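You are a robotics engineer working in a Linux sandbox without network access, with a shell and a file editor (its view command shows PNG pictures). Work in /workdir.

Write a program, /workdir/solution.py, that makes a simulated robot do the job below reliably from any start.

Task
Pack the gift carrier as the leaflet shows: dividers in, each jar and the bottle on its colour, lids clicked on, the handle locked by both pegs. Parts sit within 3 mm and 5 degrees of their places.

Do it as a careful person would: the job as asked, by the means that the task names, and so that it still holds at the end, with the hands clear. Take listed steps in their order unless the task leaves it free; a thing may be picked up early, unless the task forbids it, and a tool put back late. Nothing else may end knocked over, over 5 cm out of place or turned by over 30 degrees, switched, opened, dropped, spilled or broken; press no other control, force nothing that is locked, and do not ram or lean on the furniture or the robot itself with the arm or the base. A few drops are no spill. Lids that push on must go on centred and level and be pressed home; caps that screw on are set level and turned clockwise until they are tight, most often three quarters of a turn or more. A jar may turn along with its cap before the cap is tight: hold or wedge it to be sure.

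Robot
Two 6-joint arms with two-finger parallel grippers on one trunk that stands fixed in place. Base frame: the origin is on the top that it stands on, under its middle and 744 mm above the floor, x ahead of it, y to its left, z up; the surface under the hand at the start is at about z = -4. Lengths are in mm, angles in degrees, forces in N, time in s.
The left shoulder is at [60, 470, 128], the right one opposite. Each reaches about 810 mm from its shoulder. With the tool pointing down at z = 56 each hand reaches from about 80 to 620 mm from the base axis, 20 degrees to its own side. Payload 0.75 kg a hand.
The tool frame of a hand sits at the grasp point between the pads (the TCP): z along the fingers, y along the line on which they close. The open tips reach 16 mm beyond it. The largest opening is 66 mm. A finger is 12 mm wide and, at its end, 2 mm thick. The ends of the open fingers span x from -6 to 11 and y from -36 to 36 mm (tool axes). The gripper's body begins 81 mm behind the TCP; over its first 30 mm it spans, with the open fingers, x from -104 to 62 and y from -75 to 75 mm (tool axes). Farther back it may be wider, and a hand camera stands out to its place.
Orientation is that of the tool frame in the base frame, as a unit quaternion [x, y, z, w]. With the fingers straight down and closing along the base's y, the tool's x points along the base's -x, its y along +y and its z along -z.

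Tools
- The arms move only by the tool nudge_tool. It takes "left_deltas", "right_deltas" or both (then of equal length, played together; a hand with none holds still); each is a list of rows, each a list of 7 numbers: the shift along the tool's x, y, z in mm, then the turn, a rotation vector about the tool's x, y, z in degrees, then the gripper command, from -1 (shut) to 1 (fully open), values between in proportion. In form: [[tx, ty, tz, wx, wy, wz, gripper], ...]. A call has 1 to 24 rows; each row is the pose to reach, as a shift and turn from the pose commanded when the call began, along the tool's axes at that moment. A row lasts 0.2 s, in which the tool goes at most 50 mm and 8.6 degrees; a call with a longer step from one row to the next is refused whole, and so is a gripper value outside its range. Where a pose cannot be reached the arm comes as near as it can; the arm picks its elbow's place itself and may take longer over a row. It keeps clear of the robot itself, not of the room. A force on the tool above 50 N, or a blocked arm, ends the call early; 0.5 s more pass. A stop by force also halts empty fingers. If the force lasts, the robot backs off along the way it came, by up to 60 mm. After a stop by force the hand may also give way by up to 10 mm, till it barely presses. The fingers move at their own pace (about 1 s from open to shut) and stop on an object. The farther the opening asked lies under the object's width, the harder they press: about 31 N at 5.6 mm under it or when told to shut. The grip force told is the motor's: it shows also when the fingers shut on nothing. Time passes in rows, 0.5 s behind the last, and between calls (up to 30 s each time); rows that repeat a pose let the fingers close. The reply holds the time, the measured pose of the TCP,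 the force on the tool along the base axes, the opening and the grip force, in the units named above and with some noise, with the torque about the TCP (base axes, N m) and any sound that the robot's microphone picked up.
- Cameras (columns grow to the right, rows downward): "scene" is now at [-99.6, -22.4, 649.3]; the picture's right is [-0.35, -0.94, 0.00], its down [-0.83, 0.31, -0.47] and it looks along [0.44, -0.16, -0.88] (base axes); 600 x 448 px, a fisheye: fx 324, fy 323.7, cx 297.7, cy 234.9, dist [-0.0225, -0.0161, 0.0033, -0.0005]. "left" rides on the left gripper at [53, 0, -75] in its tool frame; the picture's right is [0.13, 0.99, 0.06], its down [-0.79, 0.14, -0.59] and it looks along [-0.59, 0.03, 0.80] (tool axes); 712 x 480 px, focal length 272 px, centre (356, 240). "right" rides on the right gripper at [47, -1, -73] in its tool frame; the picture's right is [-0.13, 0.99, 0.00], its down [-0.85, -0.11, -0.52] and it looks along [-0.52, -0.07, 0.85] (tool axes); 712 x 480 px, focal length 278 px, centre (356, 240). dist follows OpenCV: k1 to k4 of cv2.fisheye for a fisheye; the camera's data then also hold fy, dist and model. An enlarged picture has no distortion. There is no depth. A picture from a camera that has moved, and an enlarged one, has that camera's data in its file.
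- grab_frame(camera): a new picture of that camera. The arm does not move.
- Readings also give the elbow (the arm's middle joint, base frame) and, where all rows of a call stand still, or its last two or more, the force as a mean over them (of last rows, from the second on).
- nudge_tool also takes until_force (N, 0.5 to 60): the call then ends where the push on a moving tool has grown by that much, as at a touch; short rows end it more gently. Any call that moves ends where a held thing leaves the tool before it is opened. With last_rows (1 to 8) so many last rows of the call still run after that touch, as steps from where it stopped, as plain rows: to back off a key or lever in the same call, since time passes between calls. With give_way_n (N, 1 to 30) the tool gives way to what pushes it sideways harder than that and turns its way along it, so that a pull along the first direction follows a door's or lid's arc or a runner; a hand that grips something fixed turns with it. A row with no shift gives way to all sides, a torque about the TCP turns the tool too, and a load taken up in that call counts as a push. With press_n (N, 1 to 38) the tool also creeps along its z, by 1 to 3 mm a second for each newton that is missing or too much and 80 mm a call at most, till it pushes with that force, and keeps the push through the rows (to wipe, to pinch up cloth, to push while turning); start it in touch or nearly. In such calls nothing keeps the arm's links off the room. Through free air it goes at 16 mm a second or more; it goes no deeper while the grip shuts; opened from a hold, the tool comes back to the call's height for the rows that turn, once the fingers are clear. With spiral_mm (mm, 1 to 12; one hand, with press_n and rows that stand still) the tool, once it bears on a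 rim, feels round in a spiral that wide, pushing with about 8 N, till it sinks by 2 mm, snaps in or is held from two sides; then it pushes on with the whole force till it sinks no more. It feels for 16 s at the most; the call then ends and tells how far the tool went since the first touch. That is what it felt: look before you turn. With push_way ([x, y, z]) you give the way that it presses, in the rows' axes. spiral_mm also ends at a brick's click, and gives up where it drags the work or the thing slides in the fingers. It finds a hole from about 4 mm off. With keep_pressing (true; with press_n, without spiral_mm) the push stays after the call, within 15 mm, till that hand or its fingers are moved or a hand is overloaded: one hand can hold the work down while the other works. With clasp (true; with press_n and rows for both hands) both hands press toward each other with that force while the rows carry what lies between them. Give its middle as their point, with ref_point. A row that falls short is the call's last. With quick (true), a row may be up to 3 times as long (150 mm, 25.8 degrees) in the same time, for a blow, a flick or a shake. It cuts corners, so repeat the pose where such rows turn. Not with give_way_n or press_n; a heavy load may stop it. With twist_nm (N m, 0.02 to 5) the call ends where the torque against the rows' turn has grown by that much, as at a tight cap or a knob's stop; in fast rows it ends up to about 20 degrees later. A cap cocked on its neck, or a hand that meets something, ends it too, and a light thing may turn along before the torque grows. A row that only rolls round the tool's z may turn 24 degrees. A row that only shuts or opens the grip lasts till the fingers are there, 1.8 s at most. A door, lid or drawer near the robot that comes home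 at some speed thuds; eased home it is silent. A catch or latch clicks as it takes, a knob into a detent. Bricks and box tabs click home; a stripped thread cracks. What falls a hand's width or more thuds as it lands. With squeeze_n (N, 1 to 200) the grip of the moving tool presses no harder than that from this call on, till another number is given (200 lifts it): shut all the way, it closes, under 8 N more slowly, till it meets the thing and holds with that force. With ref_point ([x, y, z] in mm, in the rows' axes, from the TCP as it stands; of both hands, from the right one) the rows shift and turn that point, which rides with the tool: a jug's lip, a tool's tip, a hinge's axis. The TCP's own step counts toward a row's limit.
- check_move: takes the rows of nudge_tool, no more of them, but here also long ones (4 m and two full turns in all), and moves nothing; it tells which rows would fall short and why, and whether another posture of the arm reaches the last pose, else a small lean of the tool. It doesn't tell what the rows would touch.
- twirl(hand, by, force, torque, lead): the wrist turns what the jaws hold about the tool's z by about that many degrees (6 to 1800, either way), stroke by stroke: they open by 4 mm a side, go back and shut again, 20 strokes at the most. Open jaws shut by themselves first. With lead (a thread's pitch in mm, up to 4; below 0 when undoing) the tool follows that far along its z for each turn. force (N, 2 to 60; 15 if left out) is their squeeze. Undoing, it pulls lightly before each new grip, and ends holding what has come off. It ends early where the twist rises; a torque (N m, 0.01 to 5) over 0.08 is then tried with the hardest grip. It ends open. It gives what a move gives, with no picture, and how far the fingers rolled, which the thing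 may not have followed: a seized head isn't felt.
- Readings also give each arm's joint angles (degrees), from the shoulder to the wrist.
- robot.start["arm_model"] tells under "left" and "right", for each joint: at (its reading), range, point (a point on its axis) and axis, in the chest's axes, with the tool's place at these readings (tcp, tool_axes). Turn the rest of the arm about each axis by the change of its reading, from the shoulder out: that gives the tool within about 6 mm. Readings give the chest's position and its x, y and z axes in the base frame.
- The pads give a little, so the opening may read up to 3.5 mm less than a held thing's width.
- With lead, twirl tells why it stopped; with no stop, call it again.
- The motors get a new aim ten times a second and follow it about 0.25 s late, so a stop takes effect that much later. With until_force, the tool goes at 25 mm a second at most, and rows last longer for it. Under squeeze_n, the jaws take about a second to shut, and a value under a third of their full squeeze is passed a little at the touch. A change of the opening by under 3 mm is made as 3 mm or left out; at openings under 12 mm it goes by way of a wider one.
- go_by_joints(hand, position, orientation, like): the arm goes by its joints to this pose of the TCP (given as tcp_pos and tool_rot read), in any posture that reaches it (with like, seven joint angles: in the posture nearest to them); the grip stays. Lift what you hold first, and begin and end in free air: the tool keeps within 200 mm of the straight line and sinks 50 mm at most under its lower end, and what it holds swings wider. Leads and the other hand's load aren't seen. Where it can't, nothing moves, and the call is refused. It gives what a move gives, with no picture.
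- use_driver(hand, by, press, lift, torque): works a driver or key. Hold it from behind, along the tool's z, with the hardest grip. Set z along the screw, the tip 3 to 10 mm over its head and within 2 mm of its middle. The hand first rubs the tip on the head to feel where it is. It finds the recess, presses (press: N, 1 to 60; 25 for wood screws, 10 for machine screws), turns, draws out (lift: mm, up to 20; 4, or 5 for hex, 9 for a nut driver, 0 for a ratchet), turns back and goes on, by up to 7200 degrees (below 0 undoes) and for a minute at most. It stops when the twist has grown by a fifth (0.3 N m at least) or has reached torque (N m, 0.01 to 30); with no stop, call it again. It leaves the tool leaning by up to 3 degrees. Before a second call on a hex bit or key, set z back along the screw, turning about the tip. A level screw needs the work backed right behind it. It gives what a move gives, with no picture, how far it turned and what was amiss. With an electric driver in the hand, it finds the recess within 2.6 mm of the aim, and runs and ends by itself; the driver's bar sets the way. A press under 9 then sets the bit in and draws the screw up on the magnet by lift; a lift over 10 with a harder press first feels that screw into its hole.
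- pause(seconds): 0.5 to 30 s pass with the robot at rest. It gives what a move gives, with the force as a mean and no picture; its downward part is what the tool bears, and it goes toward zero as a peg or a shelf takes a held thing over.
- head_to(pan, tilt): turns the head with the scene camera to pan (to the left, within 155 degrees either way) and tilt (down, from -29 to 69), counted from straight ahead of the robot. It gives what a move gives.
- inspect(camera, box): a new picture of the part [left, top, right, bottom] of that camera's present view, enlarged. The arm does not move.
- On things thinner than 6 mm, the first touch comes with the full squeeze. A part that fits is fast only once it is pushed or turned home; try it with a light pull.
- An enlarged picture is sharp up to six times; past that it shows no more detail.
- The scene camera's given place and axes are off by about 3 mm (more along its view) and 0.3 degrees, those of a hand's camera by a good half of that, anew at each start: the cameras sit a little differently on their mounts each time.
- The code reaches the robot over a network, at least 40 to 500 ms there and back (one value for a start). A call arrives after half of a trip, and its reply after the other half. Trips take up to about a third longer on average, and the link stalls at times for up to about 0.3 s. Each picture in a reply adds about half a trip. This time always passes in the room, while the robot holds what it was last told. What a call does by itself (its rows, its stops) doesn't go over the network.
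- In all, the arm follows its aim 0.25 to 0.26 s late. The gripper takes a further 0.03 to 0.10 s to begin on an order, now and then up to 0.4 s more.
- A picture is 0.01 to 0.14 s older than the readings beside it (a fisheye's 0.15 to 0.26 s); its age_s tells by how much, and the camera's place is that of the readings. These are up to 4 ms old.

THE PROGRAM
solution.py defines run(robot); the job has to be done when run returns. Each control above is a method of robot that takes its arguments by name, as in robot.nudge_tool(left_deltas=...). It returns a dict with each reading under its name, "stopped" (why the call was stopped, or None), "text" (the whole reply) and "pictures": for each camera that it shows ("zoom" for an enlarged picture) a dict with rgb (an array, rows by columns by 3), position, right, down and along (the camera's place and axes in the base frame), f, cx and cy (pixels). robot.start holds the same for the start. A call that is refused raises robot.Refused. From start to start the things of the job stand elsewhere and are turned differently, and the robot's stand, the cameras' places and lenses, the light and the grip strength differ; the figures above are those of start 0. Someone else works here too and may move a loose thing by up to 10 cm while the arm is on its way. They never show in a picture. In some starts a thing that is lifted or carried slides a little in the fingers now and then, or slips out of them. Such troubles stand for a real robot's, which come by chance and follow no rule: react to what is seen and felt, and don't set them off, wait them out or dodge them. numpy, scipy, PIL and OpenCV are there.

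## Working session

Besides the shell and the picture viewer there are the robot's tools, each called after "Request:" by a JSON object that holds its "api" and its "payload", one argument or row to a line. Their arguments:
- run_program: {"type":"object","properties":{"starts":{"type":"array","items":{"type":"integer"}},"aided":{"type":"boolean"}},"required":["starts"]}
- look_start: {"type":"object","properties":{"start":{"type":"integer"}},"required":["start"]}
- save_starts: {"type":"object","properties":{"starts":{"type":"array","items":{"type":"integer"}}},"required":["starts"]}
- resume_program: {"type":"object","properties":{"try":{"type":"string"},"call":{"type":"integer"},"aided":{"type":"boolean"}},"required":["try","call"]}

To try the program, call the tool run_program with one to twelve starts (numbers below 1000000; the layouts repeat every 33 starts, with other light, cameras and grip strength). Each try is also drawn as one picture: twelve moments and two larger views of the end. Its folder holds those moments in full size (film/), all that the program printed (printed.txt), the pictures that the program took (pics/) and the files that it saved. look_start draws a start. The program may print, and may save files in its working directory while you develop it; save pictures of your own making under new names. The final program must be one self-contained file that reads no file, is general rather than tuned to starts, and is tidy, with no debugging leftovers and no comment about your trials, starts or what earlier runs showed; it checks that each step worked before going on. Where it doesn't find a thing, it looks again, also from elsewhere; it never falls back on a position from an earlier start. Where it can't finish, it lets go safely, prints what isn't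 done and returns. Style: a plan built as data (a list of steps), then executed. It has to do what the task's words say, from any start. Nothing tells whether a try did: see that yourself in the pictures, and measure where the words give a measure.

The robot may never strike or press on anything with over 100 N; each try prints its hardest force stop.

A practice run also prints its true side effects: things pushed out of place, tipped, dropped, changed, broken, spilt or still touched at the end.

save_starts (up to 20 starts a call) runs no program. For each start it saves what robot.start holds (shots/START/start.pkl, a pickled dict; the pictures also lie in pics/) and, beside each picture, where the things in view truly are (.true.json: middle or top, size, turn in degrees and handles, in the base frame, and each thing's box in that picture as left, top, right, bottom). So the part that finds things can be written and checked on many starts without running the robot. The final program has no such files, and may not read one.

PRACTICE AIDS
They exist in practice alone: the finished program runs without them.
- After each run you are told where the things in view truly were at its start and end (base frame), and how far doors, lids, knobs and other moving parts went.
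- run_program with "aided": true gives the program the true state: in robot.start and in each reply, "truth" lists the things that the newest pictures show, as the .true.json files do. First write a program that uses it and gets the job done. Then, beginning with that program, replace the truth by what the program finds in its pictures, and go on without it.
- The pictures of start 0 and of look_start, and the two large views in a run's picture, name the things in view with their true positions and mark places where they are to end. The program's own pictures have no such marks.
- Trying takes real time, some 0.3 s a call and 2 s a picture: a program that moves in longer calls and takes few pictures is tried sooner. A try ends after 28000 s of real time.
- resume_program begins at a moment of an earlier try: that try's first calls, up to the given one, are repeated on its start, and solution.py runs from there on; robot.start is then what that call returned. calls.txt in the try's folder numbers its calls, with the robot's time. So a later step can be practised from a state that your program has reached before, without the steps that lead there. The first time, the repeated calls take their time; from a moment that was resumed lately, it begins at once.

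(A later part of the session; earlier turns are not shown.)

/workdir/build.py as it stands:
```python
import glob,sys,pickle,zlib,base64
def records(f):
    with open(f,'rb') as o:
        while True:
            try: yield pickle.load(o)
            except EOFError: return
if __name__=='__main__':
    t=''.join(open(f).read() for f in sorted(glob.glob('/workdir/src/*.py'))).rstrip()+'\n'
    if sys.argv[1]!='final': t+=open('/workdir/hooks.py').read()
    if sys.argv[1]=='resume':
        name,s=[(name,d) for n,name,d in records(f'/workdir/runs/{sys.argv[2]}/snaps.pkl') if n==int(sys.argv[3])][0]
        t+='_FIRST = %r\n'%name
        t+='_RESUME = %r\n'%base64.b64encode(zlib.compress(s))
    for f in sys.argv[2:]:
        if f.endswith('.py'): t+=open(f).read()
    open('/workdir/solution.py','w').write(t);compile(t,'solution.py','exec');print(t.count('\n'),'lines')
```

Request:
{"api": "run_program", "payload": {
  "starts": [20,21,22,23,24,25,26,27,28,29]
}}

```text
start 20: the program ran to its end; ended at 1055 s after 741 calls; force stops 0; side effects: none; picture: runs/043_start20/film.png
truly, at the start (base frame, mm): gift carrier middle [255.0, 62.0, 17.0], turned -84.0 degrees; long divider middle [318.0, 293.0, 15.0], turned 91.0 degrees; short divider middle [276.0, 292.0, 15.0], turned 92.0 degrees; short divider middle [235.0, 291.0, 15.0], turned 92.0 degrees; star anise jar middle [314.0, -91.0, 26.0], turned -74.0 degrees; cinnamon jar middle [296.0, -179.0, 26.0], turned -90.0 degrees; clove jar middle [509.0, -267.0, 26.0], turned -95.0 degrees; cardamom jar middle [289.0, -285.0, 26.0], turned -157.0 degrees; coriander jar middle [376.0, -226.0, 26.0], turned -44.0 degrees; fish sauce bottle middle [389.0, -7.0, 43.0], turned -131.0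 degrees; carrying handle middle [377.0, 192.0, 60.0], turned -86.0 degrees; locking peg middle [162.0, 271.0, 2.0], turned 149.0 degrees; locking peg middle [225.0, -103.0, 2.0], turned -74.0 degrees; jar lid middle [321.0, 489.0, 2.0], turned -173.0 degrees; jar lid middle [109.0, -124.0, 2.0], turned -125.0 degrees; jar lid middle [206.0, -258.0, 2.0], turned 139.0 degrees
truly, at the end (base frame, mm): gift carrier middle [255.0, 62.0, 17.0], turned -84.0 degrees; long divider middle [255.0, 62.0, 22.0], turned 96.0 degrees; short divider middle [252.0, 93.0, 22.0], turned -174.0 degrees; short divider middle [259.0, 30.0, 22.0], turned -174.0 degrees; star anise jar middle [216.0, 120.0, 36.0], turned -99.0 degrees; cinnamon jar middle [224.0, 59.0, 36.0], turned -92.0 degrees; clove jar middle [231.0, -4.0, 36.0], turned -74.0 degrees; cardamom jar middle [279.0, 128.0, 36.0], turned -165.0 degrees; coriander jar middle [292.0, 2.0, 36.0], turned -30.0 degrees; fish sauce bottle middle [286.0, 66.0, 53.0], turned -141.0 degrees; carrying handle middle [255.0, 62.0, 68.0], turned -84.0 degrees; locking peg middle [242.0, 186.0, 22.0], turned 96.0 degrees; locking peg middle [267.0, -61.0, 22.0], turned -84.0 degrees; jar lid middle [224.0, 59.0, 66.0], turned 145.0 degrees; jar lid middle [231.0, -4.0, 66.0], turned -133.0 degrees; jar lid middle [292.0, 2.0, 66.0], turned 130.0 degrees
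jar 3: the left arm was stopped: stopped in row 8 (left hand): the held thing left the tool; the commanded pose is now the measured one
The carrier is packed and its handle is locked.

start 21: the program ran to its end; ended at 938 s after 635 calls; force stops 0; side effects: none; picture: runs/043_start21/film.png
truly, at the start (base frame, mm): gift carrier middle [307.0, -43.0, 15.0], turned -100.0 degrees; long divider middle [370.0, 201.0, 14.0], turned 92.0 degrees; short divider middle [328.0, 200.0, 14.0], turned -88.0 degrees; short divider middle [286.0, 198.0, 14.0], turned 92.0 degrees; star anise jar middle [428.0, -228.0, 24.0], turned 25.0 degrees; cinnamon jar middle [320.0, -395.0, 24.0], turned 48.0 degrees; cardamom jar middle [409.0, -408.0, 24.0], turned -58.0 degrees; clove jar middle [262.0, -300.0, 24.0], turned -32.0 degrees; coriander jar middle [398.0, -347.0, 24.0], turned -115.0 degrees; fish sauce bottle middle [331.0, -219.0, 41.0], turned 97.0 degrees; carrying handle middle [449.0, 137.0, 58.0], turned -82.0 degrees; locking peg middle [178.0, -247.0, 0.0], turned -42.0 degrees; locking peg middle [399.0, 336.0, 0.0], turned 110.0 degrees; jar lid middle [121.0, -163.0, 0.0], turned 156.0 degrees; jar lid middle [149.0, -347.0, 0.0], turned -3.0 degrees; jar lid middle [146.0, 299.0, 0.0], turned -153.0 degrees
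truly, at the end (base frame, mm): gift carrier middle [307.0, -43.0, 15.0], turned -100.0 degrees; long divider middle [307.0, -43.0, 20.0], turned 80.0 degrees; short divider middle [313.0, -12.0, 20.0], turned 170.0 degrees; short divider middle [302.0, -74.0, 20.0], turned 170.0 degrees; star anise jar middle [287.0, 25.0, 35.0], turned 23.0 degrees; cinnamon jar middle [276.0, -38.0, 35.0], turned 68.0 degrees; cardamom jar middle [264.0, -99.0, 35.0], turned 14.0 degrees; clove jar middle [349.0, 13.0, 35.0], turned -28.0 degrees; coriander jar middle [328.0, -111.0, 35.0], turned -103.0 degrees; fish sauce bottle middle [338.0, -48.0, 51.0], turned 87.0 degrees; carrying handle middle [307.0, -43.0, 66.0], turned -100.0 degrees; locking peg middle [284.0, -165.0, 20.0], turned -100.0 degrees; locking peg middle [329.0, 80.0, 20.0], turned 80.0 degrees; jar lid middle [264.0, -99.0, 64.0], turned 130.0 degrees; jar lid middle [328.0, -111.0, 64.0], turned -105.0 degrees; jar lid middle [349.0, 13.0, 64.0], turned -61.0 degrees
short divider 2: the short divider is not where it was seen
The carrier is packed and its handle is locked.

start 22: the program ran to its end; ended at 755 s after 594 calls; force stops 0; side effects: none; picture: runs/043_start22/film.png
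truly, at the start (base frame, mm): gift carrier middle [290.0, 36.0, 19.0], turned -97.0 degrees; long divider middle [275.0, 306.0, 18.0], turned 83.0 degrees; short divider middle [234.0, 311.0, 18.0], turned 83.0 degrees; short divider middle [193.0, 316.0, 18.0], turned 83.0 degrees; star anise jar middle [440.0, -126.0, 28.0], turned -113.0 degrees; cinnamon jar middle [293.0, -193.0, 28.0], turned 108.0 degrees; cardamom jar middle [351.0, -125.0, 28.0], turned 167.0 degrees; clove jar middle [378.0, -238.0, 28.0], turned -65.0 degrees; coriander jar middle [345.0, -355.0, 28.0], turned -38.0 degrees; fish sauce bottle middle [406.0, -336.0, 45.0], turned -94.0 degrees; carrying handle middle [435.0, 236.0, 61.0], turned -81.0 degrees; locking peg middle [257.0, -365.0, 4.0], turned 171.0 degrees; locking peg middle [389.0, 457.0, 4.0], turned 139.0 degrees; jar lid middle [105.0, -11.0, 4.0], turned -72.0 degrees; jar lid middle [125.0, -178.0, 4.0], turned 155.0 degrees; jar lid middle [316.0, 441.0, 4.0], turned 120.0 degrees
truly, at the end (base frame, mm): gift carrier middle [290.0, 36.0, 19.0], turned -97.0 degrees; long divider middle [290.0, 36.0, 24.0], turned 83.0 degrees; short divider middle [286.0, 5.0, 24.0], turned 173.0 degrees; short divider middle [294.0, 67.0, 24.0], turned 173.0 degrees; star anise jar middle [267.0, 102.0, 38.0], turned -80.0 degrees; cinnamon jar middle [259.0, 41.0, 38.0], turned 94.0 degrees; cardamom jar middle [252.0, -21.0, 38.0], turned 161.0 degrees; clove jar middle [329.0, 95.0, 38.0], turned -12.0 degrees; coriander jar middle [314.0, -29.0, 38.0], turned -29.0 degrees; fish sauce bottle middle [321.0, 32.0, 55.0], turned -86.0 degrees; carrying handle middle [290.0, 37.0, 69.0], turned -97.0 degrees; locking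 peg middle [274.0, -85.0, 24.0], turned -97.0 degrees; locking peg middle [305.0, 158.0, 24.0], turned 83.0 degrees; jar lid middle [267.0, 102.0, 67.0], turned -36.0 degrees; jar lid middle [252.0, -21.0, 67.0], turned 133.0 degrees; jar lid middle [259.0, 41.0, 67.0], turned 70.0 degrees
The carrier is packed and its handle is locked.

start 23: the program ran to its end; ended at 876 s after 685 calls; force stops 0; side effects: none; picture: runs/043_start23/film.png
truly, at the start (base frame, mm): gift carrier middle [283.0, 41.0, 13.0], turned -93.0 degrees; long divider middle [349.0, 275.0, 12.0], turned -65.0 degrees; short divider middle [313.0, 258.0, 12.0], turned 116.0 degrees; short divider middle [278.0, 241.0, 12.0], turned 116.0 degrees; star anise jar middle [493.0, -294.0, 22.0], turned -120.0 degrees; cinnamon jar middle [374.0, -216.0, 22.0], turned -100.0 degrees; cardamom jar middle [431.0, -291.0, 22.0], turned -138.0 degrees; clove jar middle [426.0, -161.0, 22.0], turned -142.0 degrees; coriander jar middle [250.0, -283.0, 22.0], turned -127.0 degrees; fish sauce bottle middle [330.0, -155.0, 38.0], turned -100.0 degrees; carrying handle middle [447.0, 208.0, 53.0], turned -87.0 degrees; locking peg middle [119.0, -354.0, -1.0], turned -68.0 degrees; locking peg middle [279.0, 388.0, -1.0], turned 72.0 degrees; jar lid middle [213.0, -134.0, -1.0], turned -79.0 degrees; jar lid middle [162.0, -163.0, -1.0], turned -76.0 degrees; jar lid middle [117.0, 321.0, -1.0], turned 103.0 degrees
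truly, at the end (base frame, mm): gift carrier middle [283.0, 41.0, 13.0], turned -92.0 degrees; long divider middle [283.0, 41.0, 18.0], turned -92.0 degrees; short divider middle [282.0, 11.0, 18.0], turned 177.0 degrees; short divider middle [285.0, 70.0, 18.0], turned 178.0 degrees; star anise jar middle [256.0, 102.0, 32.0], turned -70.0 degrees; cinnamon jar middle [254.0, 43.0, 32.0], turned -95.0 degrees; cardamom jar middle [251.0, -17.0, 32.0], turned -117.0 degrees; clove jar middle [316.0, 99.0, 32.0], turned -122.0 degrees; coriander jar middle [311.0, -18.0, 32.0], turned -128.0 degrees; fish sauce bottle middle [312.0, 40.0, 47.0], turned -102.0 degrees; carrying handle middle [283.0, 42.0, 61.0], turned -92.0 degrees; locking peg middle [119.0, -354.0, -1.0], turned -68.0 degrees; locking peg middle [278.0, -75.0, 18.0], turned -92.0 degrees; jar lid middle [251.0, -17.0, 59.0], turned -82.0 degrees; jar lid middle [254.0, 43.0, 59.0], turned -109.0 degrees; jar lid middle [316.0, 99.0, 59.0], turned -122.0 degrees
jar 1: the jar is not where it was seen
peg 2: the right arm fell short of a pose
peg 2: the right arm fell short of a pose
peg 2: the right arm fell short of a pose
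peg 2: the right arm fell short of a pose
peg 2: the right arm fell short of a pose
peg 2: the right arm fell short of a pose
peg 2: the right arm fell short of a pose
peg 2: the right arm fell short of a pose
Not done: peg 2, last check

start 24: the program ran to its end; ended at 910 s after 655 calls; force stops 0; side effects: none; picture: runs/043_start24/film.png
truly, at the start (base frame, mm): gift carrier middle [246.0, 54.0, 18.0], turned -99.0 degrees; long divider middle [309.0, 319.0, 17.0], turned 111.0 degrees; short divider middle [270.0, 303.0, 17.0], turned 111.0 degrees; short divider middle [232.0, 288.0, 17.0], turned 111.0 degrees; star anise jar middle [399.0, -322.0, 27.0], turned -80.0 degrees; cinnamon jar middle [309.0, -281.0, 27.0], turned 170.0 degrees; clove jar middle [347.0, -107.0, 27.0], turned 59.0 degrees; cardamom jar middle [278.0, -120.0, 27.0], turned -107.0 degrees; coriander jar middle [215.0, -210.0, 27.0], turned 19.0 degrees; fish sauce bottle middle [356.0, -216.0, 44.0], turned -104.0 degrees; carrying handle middle [415.0, 201.0, 61.0], turned -111.0 degrees; locking peg middle [219.0, 538.0, 3.0], turned -60.0 degrees; locking peg middle [110.0, -275.0, 3.0], turned 11.0 degrees; jar lid middle [151.0, -116.0, 3.0], turned -77.0 degrees; jar lid middle [465.0, 449.0, 3.0], turned 91.0 degrees; jar lid middle [222.0, -350.0, 3.0], turned 125.0 degrees
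truly, at the end (base frame, mm): gift carrier middle [246.0, 54.0, 18.0], turned -99.0 degrees; long divider middle [246.0, 54.0, 23.0], turned 81.0 degrees; short divider middle [241.0, 22.0, 23.0], turned 171.0 degrees; short divider middle [251.0, 84.0, 23.0], turned -9.0 degrees; star anise jar middle [225.0, 121.0, 38.0], turned -35.0 degrees; cinnamon jar middle [215.0, 59.0, 38.0], turned 169.0 degrees; clove jar middle [205.0, -3.0, 38.0], turned 50.0 degrees; cardamom jar middle [287.0, 111.0, 38.0], turned -71.0 degrees; coriander jar middle [267.0, -15.0, 38.0], turned -5.0 degrees; fish sauce bottle middle [276.0, 49.0, 54.0], turned -106.0 degrees; carrying handle middle [247.0, 54.0, 69.0], turned -99.0 degrees; locking peg middle [265.0, 176.0, 24.0], turned 81.0 degrees; locking peg middle [226.0, -69.0, 24.0], turned -99.0 degrees; jar lid middle [215.0, 59.0, 67.0], turned -116.0 degrees; jar lid middle [205.0, -3.0, 67.0], turned 22.0 degrees; jar lid middle [267.0, -15.0, 67.0], turned 102.0 degrees
The carrier is packed and its handle is locked.

start 25: the program ran to its end; ended at 1186 s after 753 calls; force stops 0; side effects: none; picture: runs/043_start25/film.png
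truly, at the start (base frame, mm): gift carrier middle [173.0, 80.0, 13.0], turned -82.0 degrees; long divider middle [233.0, 296.0, 12.0], turned 79.0 degrees; short divider middle [196.0, 304.0, 12.0], turned 79.0 degrees; short divider middle [135.0, 311.0, 9.0], turned 80.0 degrees; star anise jar middle [255.0, -173.0, 22.0], turned -63.0 degrees; cinnamon jar middle [205.0, -370.0, 22.0], turned -77.0 degrees; clove jar middle [255.0, -112.0, 22.0], turned -104.0 degrees; cardamom jar middle [240.0, -306.0, 22.0], turned -112.0 degrees; coriander jar middle [327.0, -251.0, 22.0], turned -75.0 degrees; fish sauce bottle middle [395.0, -182.0, 37.0], turned -121.0 degrees; carrying handle middle [306.0, 194.0, 52.0], turned -94.0 degrees; locking peg middle [-43.0, 332.0, 0.0], turned 75.0 degrees; locking peg middle [343.0, 409.0, 0.0], turned 89.0 degrees; jar lid middle [72.0, -101.0, 0.0], turned -44.0 degrees; jar lid middle [62.0, -257.0, 0.0], turned -127.0 degrees; jar lid middle [16.0, -303.0, 0.0], turned 0.0 degrees
truly, at the end (base frame, mm): gift carrier middle [176.0, 53.0, 13.0], turned -82.0 degrees; long divider middle [176.0, 53.0, 18.0], turned -82.0 degrees; short divider middle [172.0, 81.0, 18.0], turned 8.0 degrees; short divider middle [181.0, 25.0, 18.0], turned 9.0 degrees; star anise jar middle [140.0, 105.0, 31.0], turned -40.0 degrees; cinnamon jar middle [147.0, 49.0, 31.0], turned -115.0 degrees; clove jar middle [156.0, -6.0, 31.0], turned -111.0 degrees; cardamom jar middle [197.0, 114.0, 31.0], turned -164.0 degrees; coriander jar middle [212.0, 1.0, 31.0], turned -60.0 degrees; fish sauce bottle middle [204.0, 57.0, 46.0], turned -113.0 degrees; carrying handle middle [176.0, 53.0, 60.0], turned -82.0 degrees; locking peg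 middle [160.0, 164.0, 19.0], turned 98.0 degrees; locking peg middle [192.0, -58.0, 18.0], turned -81.0 degrees; jar lid middle [156.0, -6.0, 58.0], turned -66.0 degrees; jar lid middle [212.0, 1.0, 58.0], turned -168.0 degrees; jar lid middle [197.0, 114.0, 58.0], turned -157.0 degrees
jar 5: the jar is not where it was seen
peg 2: the peg is not where it was seen
peg 2: the carrier is not where it was seen
The carrier is packed and its handle is locked.

start 26: the program ran to its end; ended at 1190 s after 730 calls; force stops 0; side effects: none; picture: runs/043_start26/film.png
truly, at the start (base frame, mm): gift carrier middle [285.0, 15.0, 24.0], turned -96.0 degrees; long divider middle [300.0, 261.0, 23.0], turned 81.0 degrees; short divider middle [257.0, 268.0, 23.0], turned 81.0 degrees; short divider middle [214.0, 274.0, 23.0], turned 81.0 degrees; star anise jar middle [476.0, -294.0, 34.0], turned -96.0 degrees; cinnamon jar middle [201.0, -183.0, 34.0], turned -77.0 degrees; clove jar middle [360.0, -330.0, 34.0], turned 49.0 degrees; cardamom jar middle [241.0, -369.0, 34.0], turned 66.0 degrees; coriander jar middle [300.0, -196.0, 34.0], turned 142.0 degrees; fish sauce bottle middle [405.0, -169.0, 51.0], turned -134.0 degrees; carrying handle middle [398.0, 212.0, 68.0], turned -88.0 degrees; locking peg middle [280.0, -286.0, 9.0], turned 26.0 degrees; locking peg middle [315.0, 425.0, 9.0], turned -127.0 degrees; jar lid middle [124.0, -168.0, 8.0], turned -119.0 degrees; jar lid middle [224.0, 435.0, 8.0], turned -112.0 degrees; jar lid middle [198.0, -271.0, 8.0], turned -127.0 degrees
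truly, at the end (base frame, mm): gift carrier middle [285.0, 15.0, 24.0], turned -96.0 degrees; long divider middle [285.0, 15.0, 29.0], turned 84.0 degrees; short divider middle [281.0, -18.0, 29.0], turned 174.0 degrees; short divider middle [288.0, 47.0, 29.0], turned 174.0 degrees; star anise jar middle [259.0, 82.0, 44.0], turned -79.0 degrees; cinnamon jar middle [253.0, 18.0, 44.0], turned -106.0 degrees; clove jar middle [245.0, -48.0, 44.0], turned 49.0 degrees; cardamom jar middle [324.0, 77.0, 44.0], turned -34.0 degrees; coriander jar middle [311.0, -54.0, 44.0], turned 128.0 degrees; fish sauce bottle middle [317.0, 11.0, 62.0], turned -130.0 degrees; carrying handle middle [285.0, 15.0, 77.0], turned -96.0 degrees; locking peg middle [271.0, -113.0, 30.0], turned -96.0 degrees; locking peg middle [299.0, 142.0, 30.0], turned 84.0 degrees; jar lid middle [253.0, 18.0, 75.0], turned -155.0 degrees; jar lid middle [324.0, 77.0, 75.0], turned -93.0 degrees; jar lid middle [245.0, -48.0, 75.0], turned -134.0 degrees
jar 1: the jar is not where it was seen
jar 3: something holds the right hand back
handle: the left arm was stopped: stopped in row 6 (left hand): the held thing left the tool; the commanded pose is now the measured one
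The carrier is packed and its handle is locked.

start 27: the program ran to its end; ended at 872 s after 625 calls; force stops 0; side effects: none; picture: runs/043_start27/film.png
truly, at the start (base frame, mm): gift carrier middle [236.0, -5.0, 20.0], turned -117.0 degrees; long divider middle [292.0, 219.0, 19.0], turned 60.0 degrees; short divider middle [259.0, 237.0, 19.0], turned 61.0 degrees; short divider middle [226.0, 256.0, 19.0], turned 60.0 degrees; star anise jar middle [380.0, -361.0, 28.0], turned 83.0 degrees; cinnamon jar middle [243.0, -404.0, 28.0], turned -132.0 degrees; clove jar middle [294.0, -319.0, 28.0], turned -91.0 degrees; cardamom jar middle [308.0, -259.0, 28.0], turned -99.0 degrees; coriander jar middle [403.0, -245.0, 28.0], turned -84.0 degrees; fish sauce bottle middle [229.0, -181.0, 43.0], turned -100.0 degrees; carrying handle middle [384.0, 133.0, 59.0], turned -95.0 degrees; locking peg middle [107.0, -228.0, 7.0], turned -32.0 degrees; locking peg middle [63.0, -180.0, 7.0], turned 147.0 degrees; jar lid middle [61.0, -337.0, 6.0], turned -142.0 degrees; jar lid middle [154.0, 282.0, 6.0], turned -138.0 degrees; jar lid middle [346.0, -145.0, 6.0], turned -40.0 degrees
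truly, at the end (base frame, mm): gift carrier middle [236.0, -5.0, 20.0], turned -117.0 degrees; long divider middle [237.0, -5.0, 25.0], turned 63.0 degrees; short divider middle [250.0, 20.0, 25.0], turned 153.0 degrees; short divider middle [225.0, -30.0, 25.0], turned 153.0 degrees; star anise jar middle [237.0, 58.0, 38.0], turned 177.0 degrees; cinnamon jar middle [211.0, 8.0, 38.0], turned -9.0 degrees; clove jar middle [186.0, -43.0, 38.0], turned -21.0 degrees; cardamom jar middle [288.0, 34.0, 38.0], turned -29.0 degrees; coriander jar middle [236.0, -68.0, 38.0], turned -6.0 degrees; fish sauce bottle middle [262.0, -18.0, 53.0], turned -51.0 degrees; carrying handle middle [237.0, -5.0, 66.0], turned -117.0 degrees; locking peg middle [186.0, -105.0, 25.0], turned -117.0 degrees; locking peg middle [286.0, 95.0, 25.0], turned 63.0 degrees; jar lid middle [288.0, 34.0, 64.0], turned 28.0 degrees; jar lid middle [237.0, 58.0, 64.0], turned -150.0 degrees; jar lid middle [186.0, -43.0, 64.0], turned 9.0 degrees
jar 1: the jar is not where it was seen
peg 2: the left hand finds no clear way
The carrier is packed and its handle is locked.

start 28: the program ran to its end; ended at 885 s after 690 calls; force stops 0; side effects: none; picture: runs/043_start28/film.png
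truly, at the start (base frame, mm): gift carrier middle [184.0, 24.0, 16.0], turned -95.0 degrees; long divider middle [261.0, 271.0, 15.0], turned 87.0 degrees; short divider middle [220.0, 273.0, 15.0], turned 87.0 degrees; short divider middle [178.0, 275.0, 15.0], turned 87.0 degrees; star anise jar middle [254.0, -345.0, 26.0], turned -111.0 degrees; cinnamon jar middle [176.0, -284.0, 26.0], turned -83.0 degrees; cardamom jar middle [266.0, -185.0, 26.0], turned 177.0 degrees; clove jar middle [244.0, -275.0, 26.0], turned 10.0 degrees; coriander jar middle [348.0, -220.0, 26.0], turned -62.0 degrees; fish sauce bottle middle [217.0, -136.0, 42.0], turned -132.0 degrees; carrying handle middle [324.0, 211.0, 59.0], turned -108.0 degrees; locking peg middle [58.0, 215.0, 2.0], turned -111.0 degrees; locking peg middle [72.0, 302.0, 2.0], turned 64.0 degrees; jar lid middle [33.0, -127.0, 2.0], turned -105.0 degrees; jar lid middle [20.0, -198.0, 2.0], turned 142.0 degrees; jar lid middle [147.0, -361.0, 2.0], turned 21.0 degrees
truly, at the end (base frame, mm): gift carrier middle [185.0, 21.0, 16.0], turned -95.0 degrees; long divider middle [185.0, 21.0, 22.0], turned 84.0 degrees; short divider middle [182.0, -10.0, 22.0], turned 174.0 degrees; short divider middle [187.0, 53.0, 22.0], turned 175.0 degrees; star anise jar middle [160.0, 86.0, 36.0], turned -116.0 degrees; cinnamon jar middle [154.0, 23.0, 36.0], turned -96.0 degrees; cardamom jar middle [149.0, -38.0, 36.0], turned -143.0 degrees; clove jar middle [221.0, 81.0, 36.0], turned 5.0 degrees; coriander jar middle [210.0, -43.0, 36.0], turned -61.0 degrees; fish sauce bottle middle [215.0, 19.0, 53.0], turned -153.0 degrees; carrying handle middle [185.0, 21.0, 67.0], turned -95.0 degrees; locking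 peg middle [196.0, 144.0, 22.0], turned 85.0 degrees; locking peg middle [173.0, -101.0, 22.0], turned -95.0 degrees; jar lid middle [210.0, -43.0, 65.0], turned -140.0 degrees; jar lid middle [154.0, 23.0, 65.0], turned 91.0 degrees; jar lid middle [221.0, 81.0, 65.0], turned 151.0 degrees
The carrier is packed and its handle is locked.

start 29: the program ran to its end; ended at 805 s after 653 calls; force stops 0; side effects: none; picture: runs/043_start29/film.png
truly, at the start (base frame, mm): gift carrier middle [266.0, -21.0, 15.0], turned -89.0 degrees; long divider middle [271.0, 236.0, 14.0], turned 94.0 degrees; short divider middle [230.0, 233.0, 14.0], turned 94.0 degrees; short divider middle [190.0, 231.0, 14.0], turned 94.0 degrees; star anise jar middle [298.0, -348.0, 24.0], turned -157.0 degrees; cinnamon jar middle [353.0, -207.0, 24.0], turned -102.0 degrees; clove jar middle [443.0, -157.0, 24.0], turned -103.0 degrees; cardamom jar middle [463.0, -371.0, 24.0], turned -41.0 degrees; coriander jar middle [429.0, -257.0, 24.0], turned -88.0 degrees; fish sauce bottle middle [288.0, -284.0, 41.0], turned -100.0 degrees; carrying handle middle [388.0, 138.0, 57.0], turned -93.0 degrees; locking peg middle [185.0, 325.0, 1.0], turned 23.0 degrees; locking peg middle [430.0, -79.0, 1.0], turned 110.0 degrees; jar lid middle [78.0, -179.0, 1.0], turned -95.0 degrees; jar lid middle [191.0, -259.0, 1.0], turned -122.0 degrees; jar lid middle [99.0, -291.0, 1.0], turned -111.0 degrees
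truly, at the end (base frame, mm): gift carrier middle [265.0, -22.0, 15.0], turned -90.0 degrees; long divider middle [264.0, -22.0, 20.0], turned 90.0 degrees; short divider middle [265.0, -53.0, 20.0], turned 180.0 degrees; short divider middle [265.0, 9.0, 20.0], turned 0.0 degrees; star anise jar middle [234.0, 40.0, 34.0], turned -171.0 degrees; cinnamon jar middle [234.0, -21.0, 34.0], turned -93.0 degrees; clove jar middle [235.0, -81.0, 34.0], turned -95.0 degrees; cardamom jar middle [294.0, 40.0, 34.0], turned -17.0 degrees; coriander jar middle [295.0, -83.0, 34.0], turned -78.0 degrees; fish sauce bottle middle [294.0, -21.0, 51.0], turned -99.0 degrees; carrying handle middle [265.0, -22.0, 65.0], turned -90.0 degrees; locking peg middle [265.0, 99.0, 21.0], turned 90.0 degrees; locking peg middle [264.0, -142.0, 21.0], turned -90.0 degrees; jar lid middle [234.0, -21.0, 63.0], turned -140.0 degrees; jar lid middle [235.0, -81.0, 63.0], turned -121.0 degrees; jar lid middle [295.0, -83.0, 63.0], turned -124.0 degrees
The carrier is packed and its handle is locked.
```

```bash
cd /workdir && cp solution.py tmp/final_v1.py && python3 build.py dev && tail -30 runs/043_start23/calls.txt | cut -c1-220
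```

```text
2515 lines
656 839.0 s nudge_tool
657 839.8 s go_by_joints
658 839.9 s inspect
659 840.0 s inspect
660 840.1 s inspect
661 840.3 s inspect
662 840.4 s inspect
663 840.6 s inspect
664 846.2 s nudge_tool
665 847.0 s go_by_joints
666 851.6 s nudge_tool
667 852.4 s go_by_joints
668 852.5 s inspect
669 852.7 s inspect
670 852.8 s inspect
671 853.0 s inspect
672 853.1 s inspect
673 853.2 s inspect
674 858.7 s nudge_tool
675 859.5 s go_by_joints
676 863.9 s nudge_tool
677 864.7 s go_by_joints
678 864.8 s inspect
679 865.0 s inspect
680 865.1 s inspect
681 865.2 s inspect
682 865.4 s inspect
683 865.5 s inspect
684 871.2 s nudge_tool
685 875.8 s nudge_tool
```

Request:
{"api": "run_program", "payload": {
  "starts": [23,25,26,27],
  "aided": true
}}

```text
start 23: the program ran to its end; ended at 867 s after 684 calls; force stops 0; side effects: none; picture: runs/044_start23/film.png
truly, at the start (base frame, mm): gift carrier middle [283.0, 41.0, 13.0], turned -93.0 degrees; long divider middle [349.0, 275.0, 12.0], turned -65.0 degrees; short divider middle [313.0, 258.0, 12.0], turned 116.0 degrees; short divider middle [278.0, 241.0, 12.0], turned 116.0 degrees; star anise jar middle [493.0, -294.0, 22.0], turned -120.0 degrees; cinnamon jar middle [374.0, -216.0, 22.0], turned -100.0 degrees; cardamom jar middle [431.0, -291.0, 22.0], turned -138.0 degrees; clove jar middle [426.0, -161.0, 22.0], turned -142.0 degrees; coriander jar middle [250.0, -283.0, 22.0], turned -127.0 degrees; fish sauce bottle middle [330.0, -155.0, 38.0], turned -100.0 degrees; carrying handle middle [447.0, 208.0, 53.0], turned -87.0 degrees; locking peg middle [119.0, -354.0, -1.0], turned -68.0 degrees; locking peg middle [279.0, 388.0, -1.0], turned 72.0 degrees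; jar lid middle [213.0, -134.0, -1.0], turned -79.0 degrees; jar lid middle [162.0, -163.0, -1.0], turned -76.0 degrees; jar lid middle [117.0, 321.0, -1.0], turned 103.0 degrees
truly, at the end (base frame, mm): gift carrier middle [283.0, 39.0, 13.0], turned -93.0 degrees; long divider middle [283.0, 39.0, 18.0], turned -93.0 degrees; short divider middle [282.0, 9.0, 18.0], turned 177.0 degrees; short divider middle [285.0, 68.0, 18.0], turned 177.0 degrees; star anise jar middle [256.0, 100.0, 32.0], turned -70.0 degrees; cinnamon jar middle [253.0, 41.0, 32.0], turned -95.0 degrees; cardamom jar middle [251.0, -18.0, 32.0], turned -118.0 degrees; clove jar middle [315.0, 97.0, 32.0], turned -84.0 degrees; coriander jar middle [310.0, -21.0, 32.0], turned -123.0 degrees; fish sauce bottle middle [313.0, 39.0, 47.0], turned -103.0 degrees; carrying handle middle [283.0, 39.0, 61.0], turned -93.0 degrees; locking peg middle [119.0, -354.0, -1.0], turned -68.0 degrees; locking peg middle [277.0, -77.0, 18.0], turned -93.0 degrees; jar lid middle [251.0, -18.0, 59.0], turned -82.0 degrees; jar lid middle [253.0, 41.0, 59.0], turned -109.0 degrees; jar lid middle [315.0, 97.0, 59.0], turned -128.0 degrees
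peg 2: the right arm fell short of a pose
peg 2: the right arm fell short of a pose
peg 2: the right arm fell short of a pose
peg 2: the right arm fell short of a pose
peg 2: the right arm fell short of a pose
peg 2: the right arm fell short of a pose
peg 2: the right arm fell short of a pose
peg 2: the right arm fell short of a pose
Not done: peg 2, last check
calls 684 cpu 75

start 25: the program ran to its end; ended at 1269 s after 814 calls; force stops 0; side effects: none; picture: runs/044_start25/film.png
truly, at the start (base frame, mm): gift carrier middle [173.0, 80.0, 13.0], turned -82.0 degrees; long divider middle [233.0, 296.0, 12.0], turned 79.0 degrees; short divider middle [196.0, 304.0, 12.0], turned 79.0 degrees; short divider middle [135.0, 311.0, 9.0], turned 80.0 degrees; star anise jar middle [255.0, -173.0, 22.0], turned -63.0 degrees; cinnamon jar middle [205.0, -370.0, 22.0], turned -77.0 degrees; clove jar middle [255.0, -112.0, 22.0], turned -104.0 degrees; cardamom jar middle [240.0, -306.0, 22.0], turned -112.0 degrees; coriander jar middle [327.0, -251.0, 22.0], turned -75.0 degrees; fish sauce bottle middle [395.0, -182.0, 37.0], turned -121.0 degrees; carrying handle middle [306.0, 194.0, 52.0], turned -94.0 degrees; locking peg middle [-43.0, 332.0, 0.0], turned 75.0 degrees; locking peg middle [343.0, 409.0, 0.0], turned 89.0 degrees; jar lid middle [72.0, -101.0, 0.0], turned -44.0 degrees; jar lid middle [62.0, -257.0, 0.0], turned -127.0 degrees; jar lid middle [16.0, -303.0, 0.0], turned 0.0 degrees
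truly, at the end (base frame, mm): gift carrier middle [175.0, 61.0, 13.0], turned -83.0 degrees; long divider middle [175.0, 61.0, 18.0], turned -84.0 degrees; short divider middle [179.0, 33.0, 18.0], turned 7.0 degrees; short divider middle [172.0, 89.0, 18.0], turned 7.0 degrees; star anise jar middle [141.0, 115.0, 31.0], turned -43.0 degrees; cinnamon jar middle [147.0, 57.0, 31.0], turned -116.0 degrees; clove jar middle [152.0, 2.0, 31.0], turned -121.0 degrees; cardamom jar middle [197.0, 120.0, 31.0], turned -56.0 degrees; coriander jar middle [210.0, 8.0, 31.0], turned -61.0 degrees; fish sauce bottle middle [203.0, 65.0, 46.0], turned -107.0 degrees; carrying handle middle [175.0, 61.0, 60.0], turned -84.0 degrees; locking peg middle [162.0, 173.0, 18.0], turned 96.0 degrees; locking peg middle [188.0, -50.0, 19.0], turned -83.0 degrees; jar lid middle [152.0, 2.0, 58.0], turned -81.0 degrees; jar lid middle [210.0, 8.0, 58.0], turned -166.0 degrees; jar lid middle [197.0, 120.0, 58.0], turned -161.0 degrees
peg 2: the peg is not where it was seen
peg 2: the peg needs another hold
peg 2: something holds the left hand back
The carrier is packed and its handle is locked.
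calls 814 cpu 91

start 26: the program ran to its end; ended at 1052 s after 640 calls; force stops 0; side effects: none; picture: runs/044_start26/film.png
truly, at the start (base frame, mm): gift carrier middle [285.0, 15.0, 24.0], turned -96.0 degrees; long divider middle [300.0, 261.0, 23.0], turned 81.0 degrees; short divider middle [257.0, 268.0, 23.0], turned 81.0 degrees; short divider middle [214.0, 274.0, 23.0], turned 81.0 degrees; star anise jar middle [476.0, -294.0, 34.0], turned -96.0 degrees; cinnamon jar middle [201.0, -183.0, 34.0], turned -77.0 degrees; clove jar middle [360.0, -330.0, 34.0], turned 49.0 degrees; cardamom jar middle [241.0, -369.0, 34.0], turned 66.0 degrees; coriander jar middle [300.0, -196.0, 34.0], turned 142.0 degrees; fish sauce bottle middle [405.0, -169.0, 51.0], turned -134.0 degrees; carrying handle middle [398.0, 212.0, 68.0], turned -88.0 degrees; locking peg middle [280.0, -286.0, 9.0], turned 26.0 degrees; locking peg middle [315.0, 425.0, 9.0], turned -127.0 degrees; jar lid middle [124.0, -168.0, 8.0], turned -119.0 degrees; jar lid middle [224.0, 435.0, 8.0], turned -112.0 degrees; jar lid middle [198.0, -271.0, 8.0], turned -127.0 degrees
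truly, at the end (base frame, mm): gift carrier middle [285.0, 15.0, 24.0], turned -96.0 degrees; long divider middle [285.0, 15.0, 29.0], turned 84.0 degrees; short divider middle [289.0, 46.0, 29.0], turned 174.0 degrees; short divider middle [282.0, -18.0, 29.0], turned 174.0 degrees; star anise jar middle [260.0, 83.0, 44.0], turned -80.0 degrees; cinnamon jar middle [253.0, 18.0, 44.0], turned -106.0 degrees; clove jar middle [246.0, -47.0, 44.0], turned 66.0 degrees; cardamom jar middle [324.0, 76.0, 44.0], turned -16.0 degrees; coriander jar middle [311.0, -55.0, 44.0], turned 128.0 degrees; fish sauce bottle middle [318.0, 11.0, 62.0], turned -140.0 degrees; carrying handle middle [285.0, 15.0, 77.0], turned -96.0 degrees; locking peg middle [271.0, -113.0, 30.0], turned -96.0 degrees; locking peg middle [298.0, 142.0, 30.0], turned 84.0 degrees; jar lid middle [253.0, 18.0, 75.0], turned -152.0 degrees; jar lid middle [324.0, 76.0, 75.0], turned -90.0 degrees; jar lid middle [246.0, -47.0, 75.0], turned -131.0 degrees
The carrier is packed and its handle is locked.
calls 640 cpu 64

start 27: the program ran to its end; ended at 907 s after 663 calls; force stops 0; side effects: none; picture: runs/044_start27/film.png
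truly, at the start (base frame, mm): gift carrier middle [236.0, -5.0, 20.0], turned -117.0 degrees; long divider middle [292.0, 219.0, 19.0], turned 60.0 degrees; short divider middle [259.0, 237.0, 19.0], turned 61.0 degrees; short divider middle [226.0, 256.0, 19.0], turned 60.0 degrees; star anise jar middle [380.0, -361.0, 28.0], turned 83.0 degrees; cinnamon jar middle [243.0, -404.0, 28.0], turned -132.0 degrees; clove jar middle [294.0, -319.0, 28.0], turned -91.0 degrees; cardamom jar middle [308.0, -259.0, 28.0], turned -99.0 degrees; coriander jar middle [403.0, -245.0, 28.0], turned -84.0 degrees; fish sauce bottle middle [229.0, -181.0, 43.0], turned -100.0 degrees; carrying handle middle [384.0, 133.0, 59.0], turned -95.0 degrees; locking peg middle [107.0, -228.0, 7.0], turned -32.0 degrees; locking peg middle [63.0, -180.0, 7.0], turned 147.0 degrees; jar lid middle [61.0, -337.0, 6.0], turned -142.0 degrees; jar lid middle [154.0, 282.0, 6.0], turned -138.0 degrees; jar lid middle [346.0, -145.0, 6.0], turned -40.0 degrees
truly, at the end (base frame, mm): gift carrier middle [236.0, -5.0, 20.0], turned -117.0 degrees; long divider middle [237.0, -5.0, 25.0], turned 63.0 degrees; short divider middle [250.0, 20.0, 25.0], turned 153.0 degrees; short divider middle [224.0, -31.0, 25.0], turned 153.0 degrees; star anise jar middle [237.0, 59.0, 38.0], turned 177.0 degrees; cinnamon jar middle [212.0, 8.0, 38.0], turned -10.0 degrees; clove jar middle [185.0, -43.0, 38.0], turned -28.0 degrees; cardamom jar middle [287.0, 33.0, 38.0], turned -36.0 degrees; coriander jar middle [236.0, -68.0, 38.0], turned -95.0 degrees; fish sauce bottle middle [262.0, -18.0, 53.0], turned -51.0 degrees; carrying handle middle [237.0, -5.0, 66.0], turned -117.0 degrees; locking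 peg middle [186.0, -105.0, 25.0], turned -117.0 degrees; locking peg middle [287.0, 95.0, 25.0], turned 63.0 degrees; jar lid middle [287.0, 33.0, 64.0], turned 26.0 degrees; jar lid middle [237.0, 59.0, 64.0], turned 149.0 degrees; jar lid middle [185.0, -43.0, 64.0], turned 4.0 degrees
lid 3: the lid is not where it was seen
peg 2: the left hand finds no clear way
The carrier is packed and its handle is locked.
calls 663 cpu 80
```

```bash
cd /workdir && n=$(grep -n "perform peg 2" runs/044_start23/log.txt | head -1 | cut -d: -f1); sed -n "$n,+26p" runs/044_start23/log.txt | cut -c1-330; grep -n ">take" runs/044_start23/log.txt | tail -8 | cut -c1-200
```

```text
 612   768  >perform peg 2
 612   768   >take right peg@[127, -352, -9] cost 30.1 tilt 33 [150.0, -0.0] q[43, 3, 144, 10, 68, 13]
 613   774    TEXT right hand out of reach, approached as far as the arm can: row 20 (row 20: the arm would meet the robot's body; short by 5.0 mm and 0.0 degrees)
 613   774    mv 25 [ 135.30 -348.70   38.40] miss [  3.82   2.73  54.65] [-0.41  0.16 -0.34] gap 50.0
 613   774    SETBACK the right arm fell short of a pose
 613   774  >recover
 615   779   mv 19 [ 310.00 -370.00  320.00] miss [-1.55  0.82 -4.28] [ 0.15  0.52  0.34] gap 50.0
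 622   780   fit [618, 621, 622] carrier 0.85/439 | carrier[-0.0 0.1 -0.0 -0.0 0.0 0.0]
 622   780   scene carrier@[288,43,-8] leaflet@[541,-50,-9] peg@[127,-352,-9] rack@[317,263,-9]
 622   780   >search_table
 622   780  >perform peg 2
 622   780   >take right peg@[127, -352, -9] cost 31.5 tilt 40 [150.0, -90.0] q[42, 8, 140, 10, 73, 11]
 623   787    TEXT right hand out of reach, approached as far as the arm can: row 20 (row 20: the arm would meet the robot's body; short by 6.0 mm and 0.0 degrees)
 623   787    mv 25 [ 136.20 -348.40   38.40] miss [  3.71   1.64  55.44] [-0.11 -0.03 -0.03] gap 50.0
 623   787    SETBACK the right arm fell short of a pose
 623   787  >recover
 625   792   mv 20 [ 310.00 -370.00  320.00] miss [-1.69  1.87 -3.63] [-0.22  0.35  0.05] gap 50.0
 632   793   fit [628, 631, 632] carrier 0.85/439 | carrier[-0.0 -0.0 -0.0 -0.0 0.0 -0.0]
 632   793   scene carrier@[288,43,-8] leaflet@[541,-50,-9] peg@[127,-352,-9] rack@[317,263,-9]
 632   793   >search_table
 632   793  >perform peg 2
 632   793   >take right peg@[127, -352, -9] cost 34.1 tilt 33 [150.0, -0.0] q[43, 3, 144, 10, 68, 13]
 633   799    TEXT right hand out of reach, approached as far as the arm can: row 19 (row 19: the arm would meet the robot's body; short by 6.0 mm and 0.0 degrees)
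 633   799    mv 24 [ 135.30 -348.70   38.40] miss [  2.21   1.65  57.02] [-0.08 -0.14 -0.29] gap 50.0
 633   799    SETBACK the right arm fell short of a pose
 633   799  >recover
 635   804   mv 19 [ 310.00 -370.00  320.00] miss [ 1.33  2.67 -6.65] [-0.35  0.66 -0.12] gap 50.0
1154: 612   768   >take right peg@[127, -352, -9] cost 30.1 tilt 33 [150.0, -0.0] q[43, 3, 144, 10, 68, 13]
1164: 622   780   >take right peg@[127, -352, -9] cost 31.5 tilt 40 [150.0, -90.0] q[42, 8, 140, 10, 73, 11]
1174: 632   793   >take right peg@[127, -352, -9] cost 34.1 tilt 33 [150.0, -0.0] q[43, 3, 144, 10, 68, 13]
1184: 642   805   >take right peg@[127, -352, -9] cost 35.5 tilt 40 [150.0, -90.0] q[42, 8, 140, 10, 73, 11]
1194: 652   818   >take right peg@[127, -352, -9] cost 38.1 tilt 33 [150.0, -0.0] q[43, 3, 144, 10, 68, 13]
1204: 662   830   >take right peg@[127, -352, -9] cost 39.5 tilt 40 [150.0, -90.0] q[42, 8, 140, 10, 73, 11]
1214: 672   843   >take right peg@[127, -352, -9] cost 42.1 tilt 33 [150.0, -0.0] q[43, 3, 144, 10, 68, 13]
1224: 682   855   >take right peg@[127, -352, -9] cost 43.5 tilt 40 [150.0, -90.0] q[42, 8, 140, 10, 73, 11]
```

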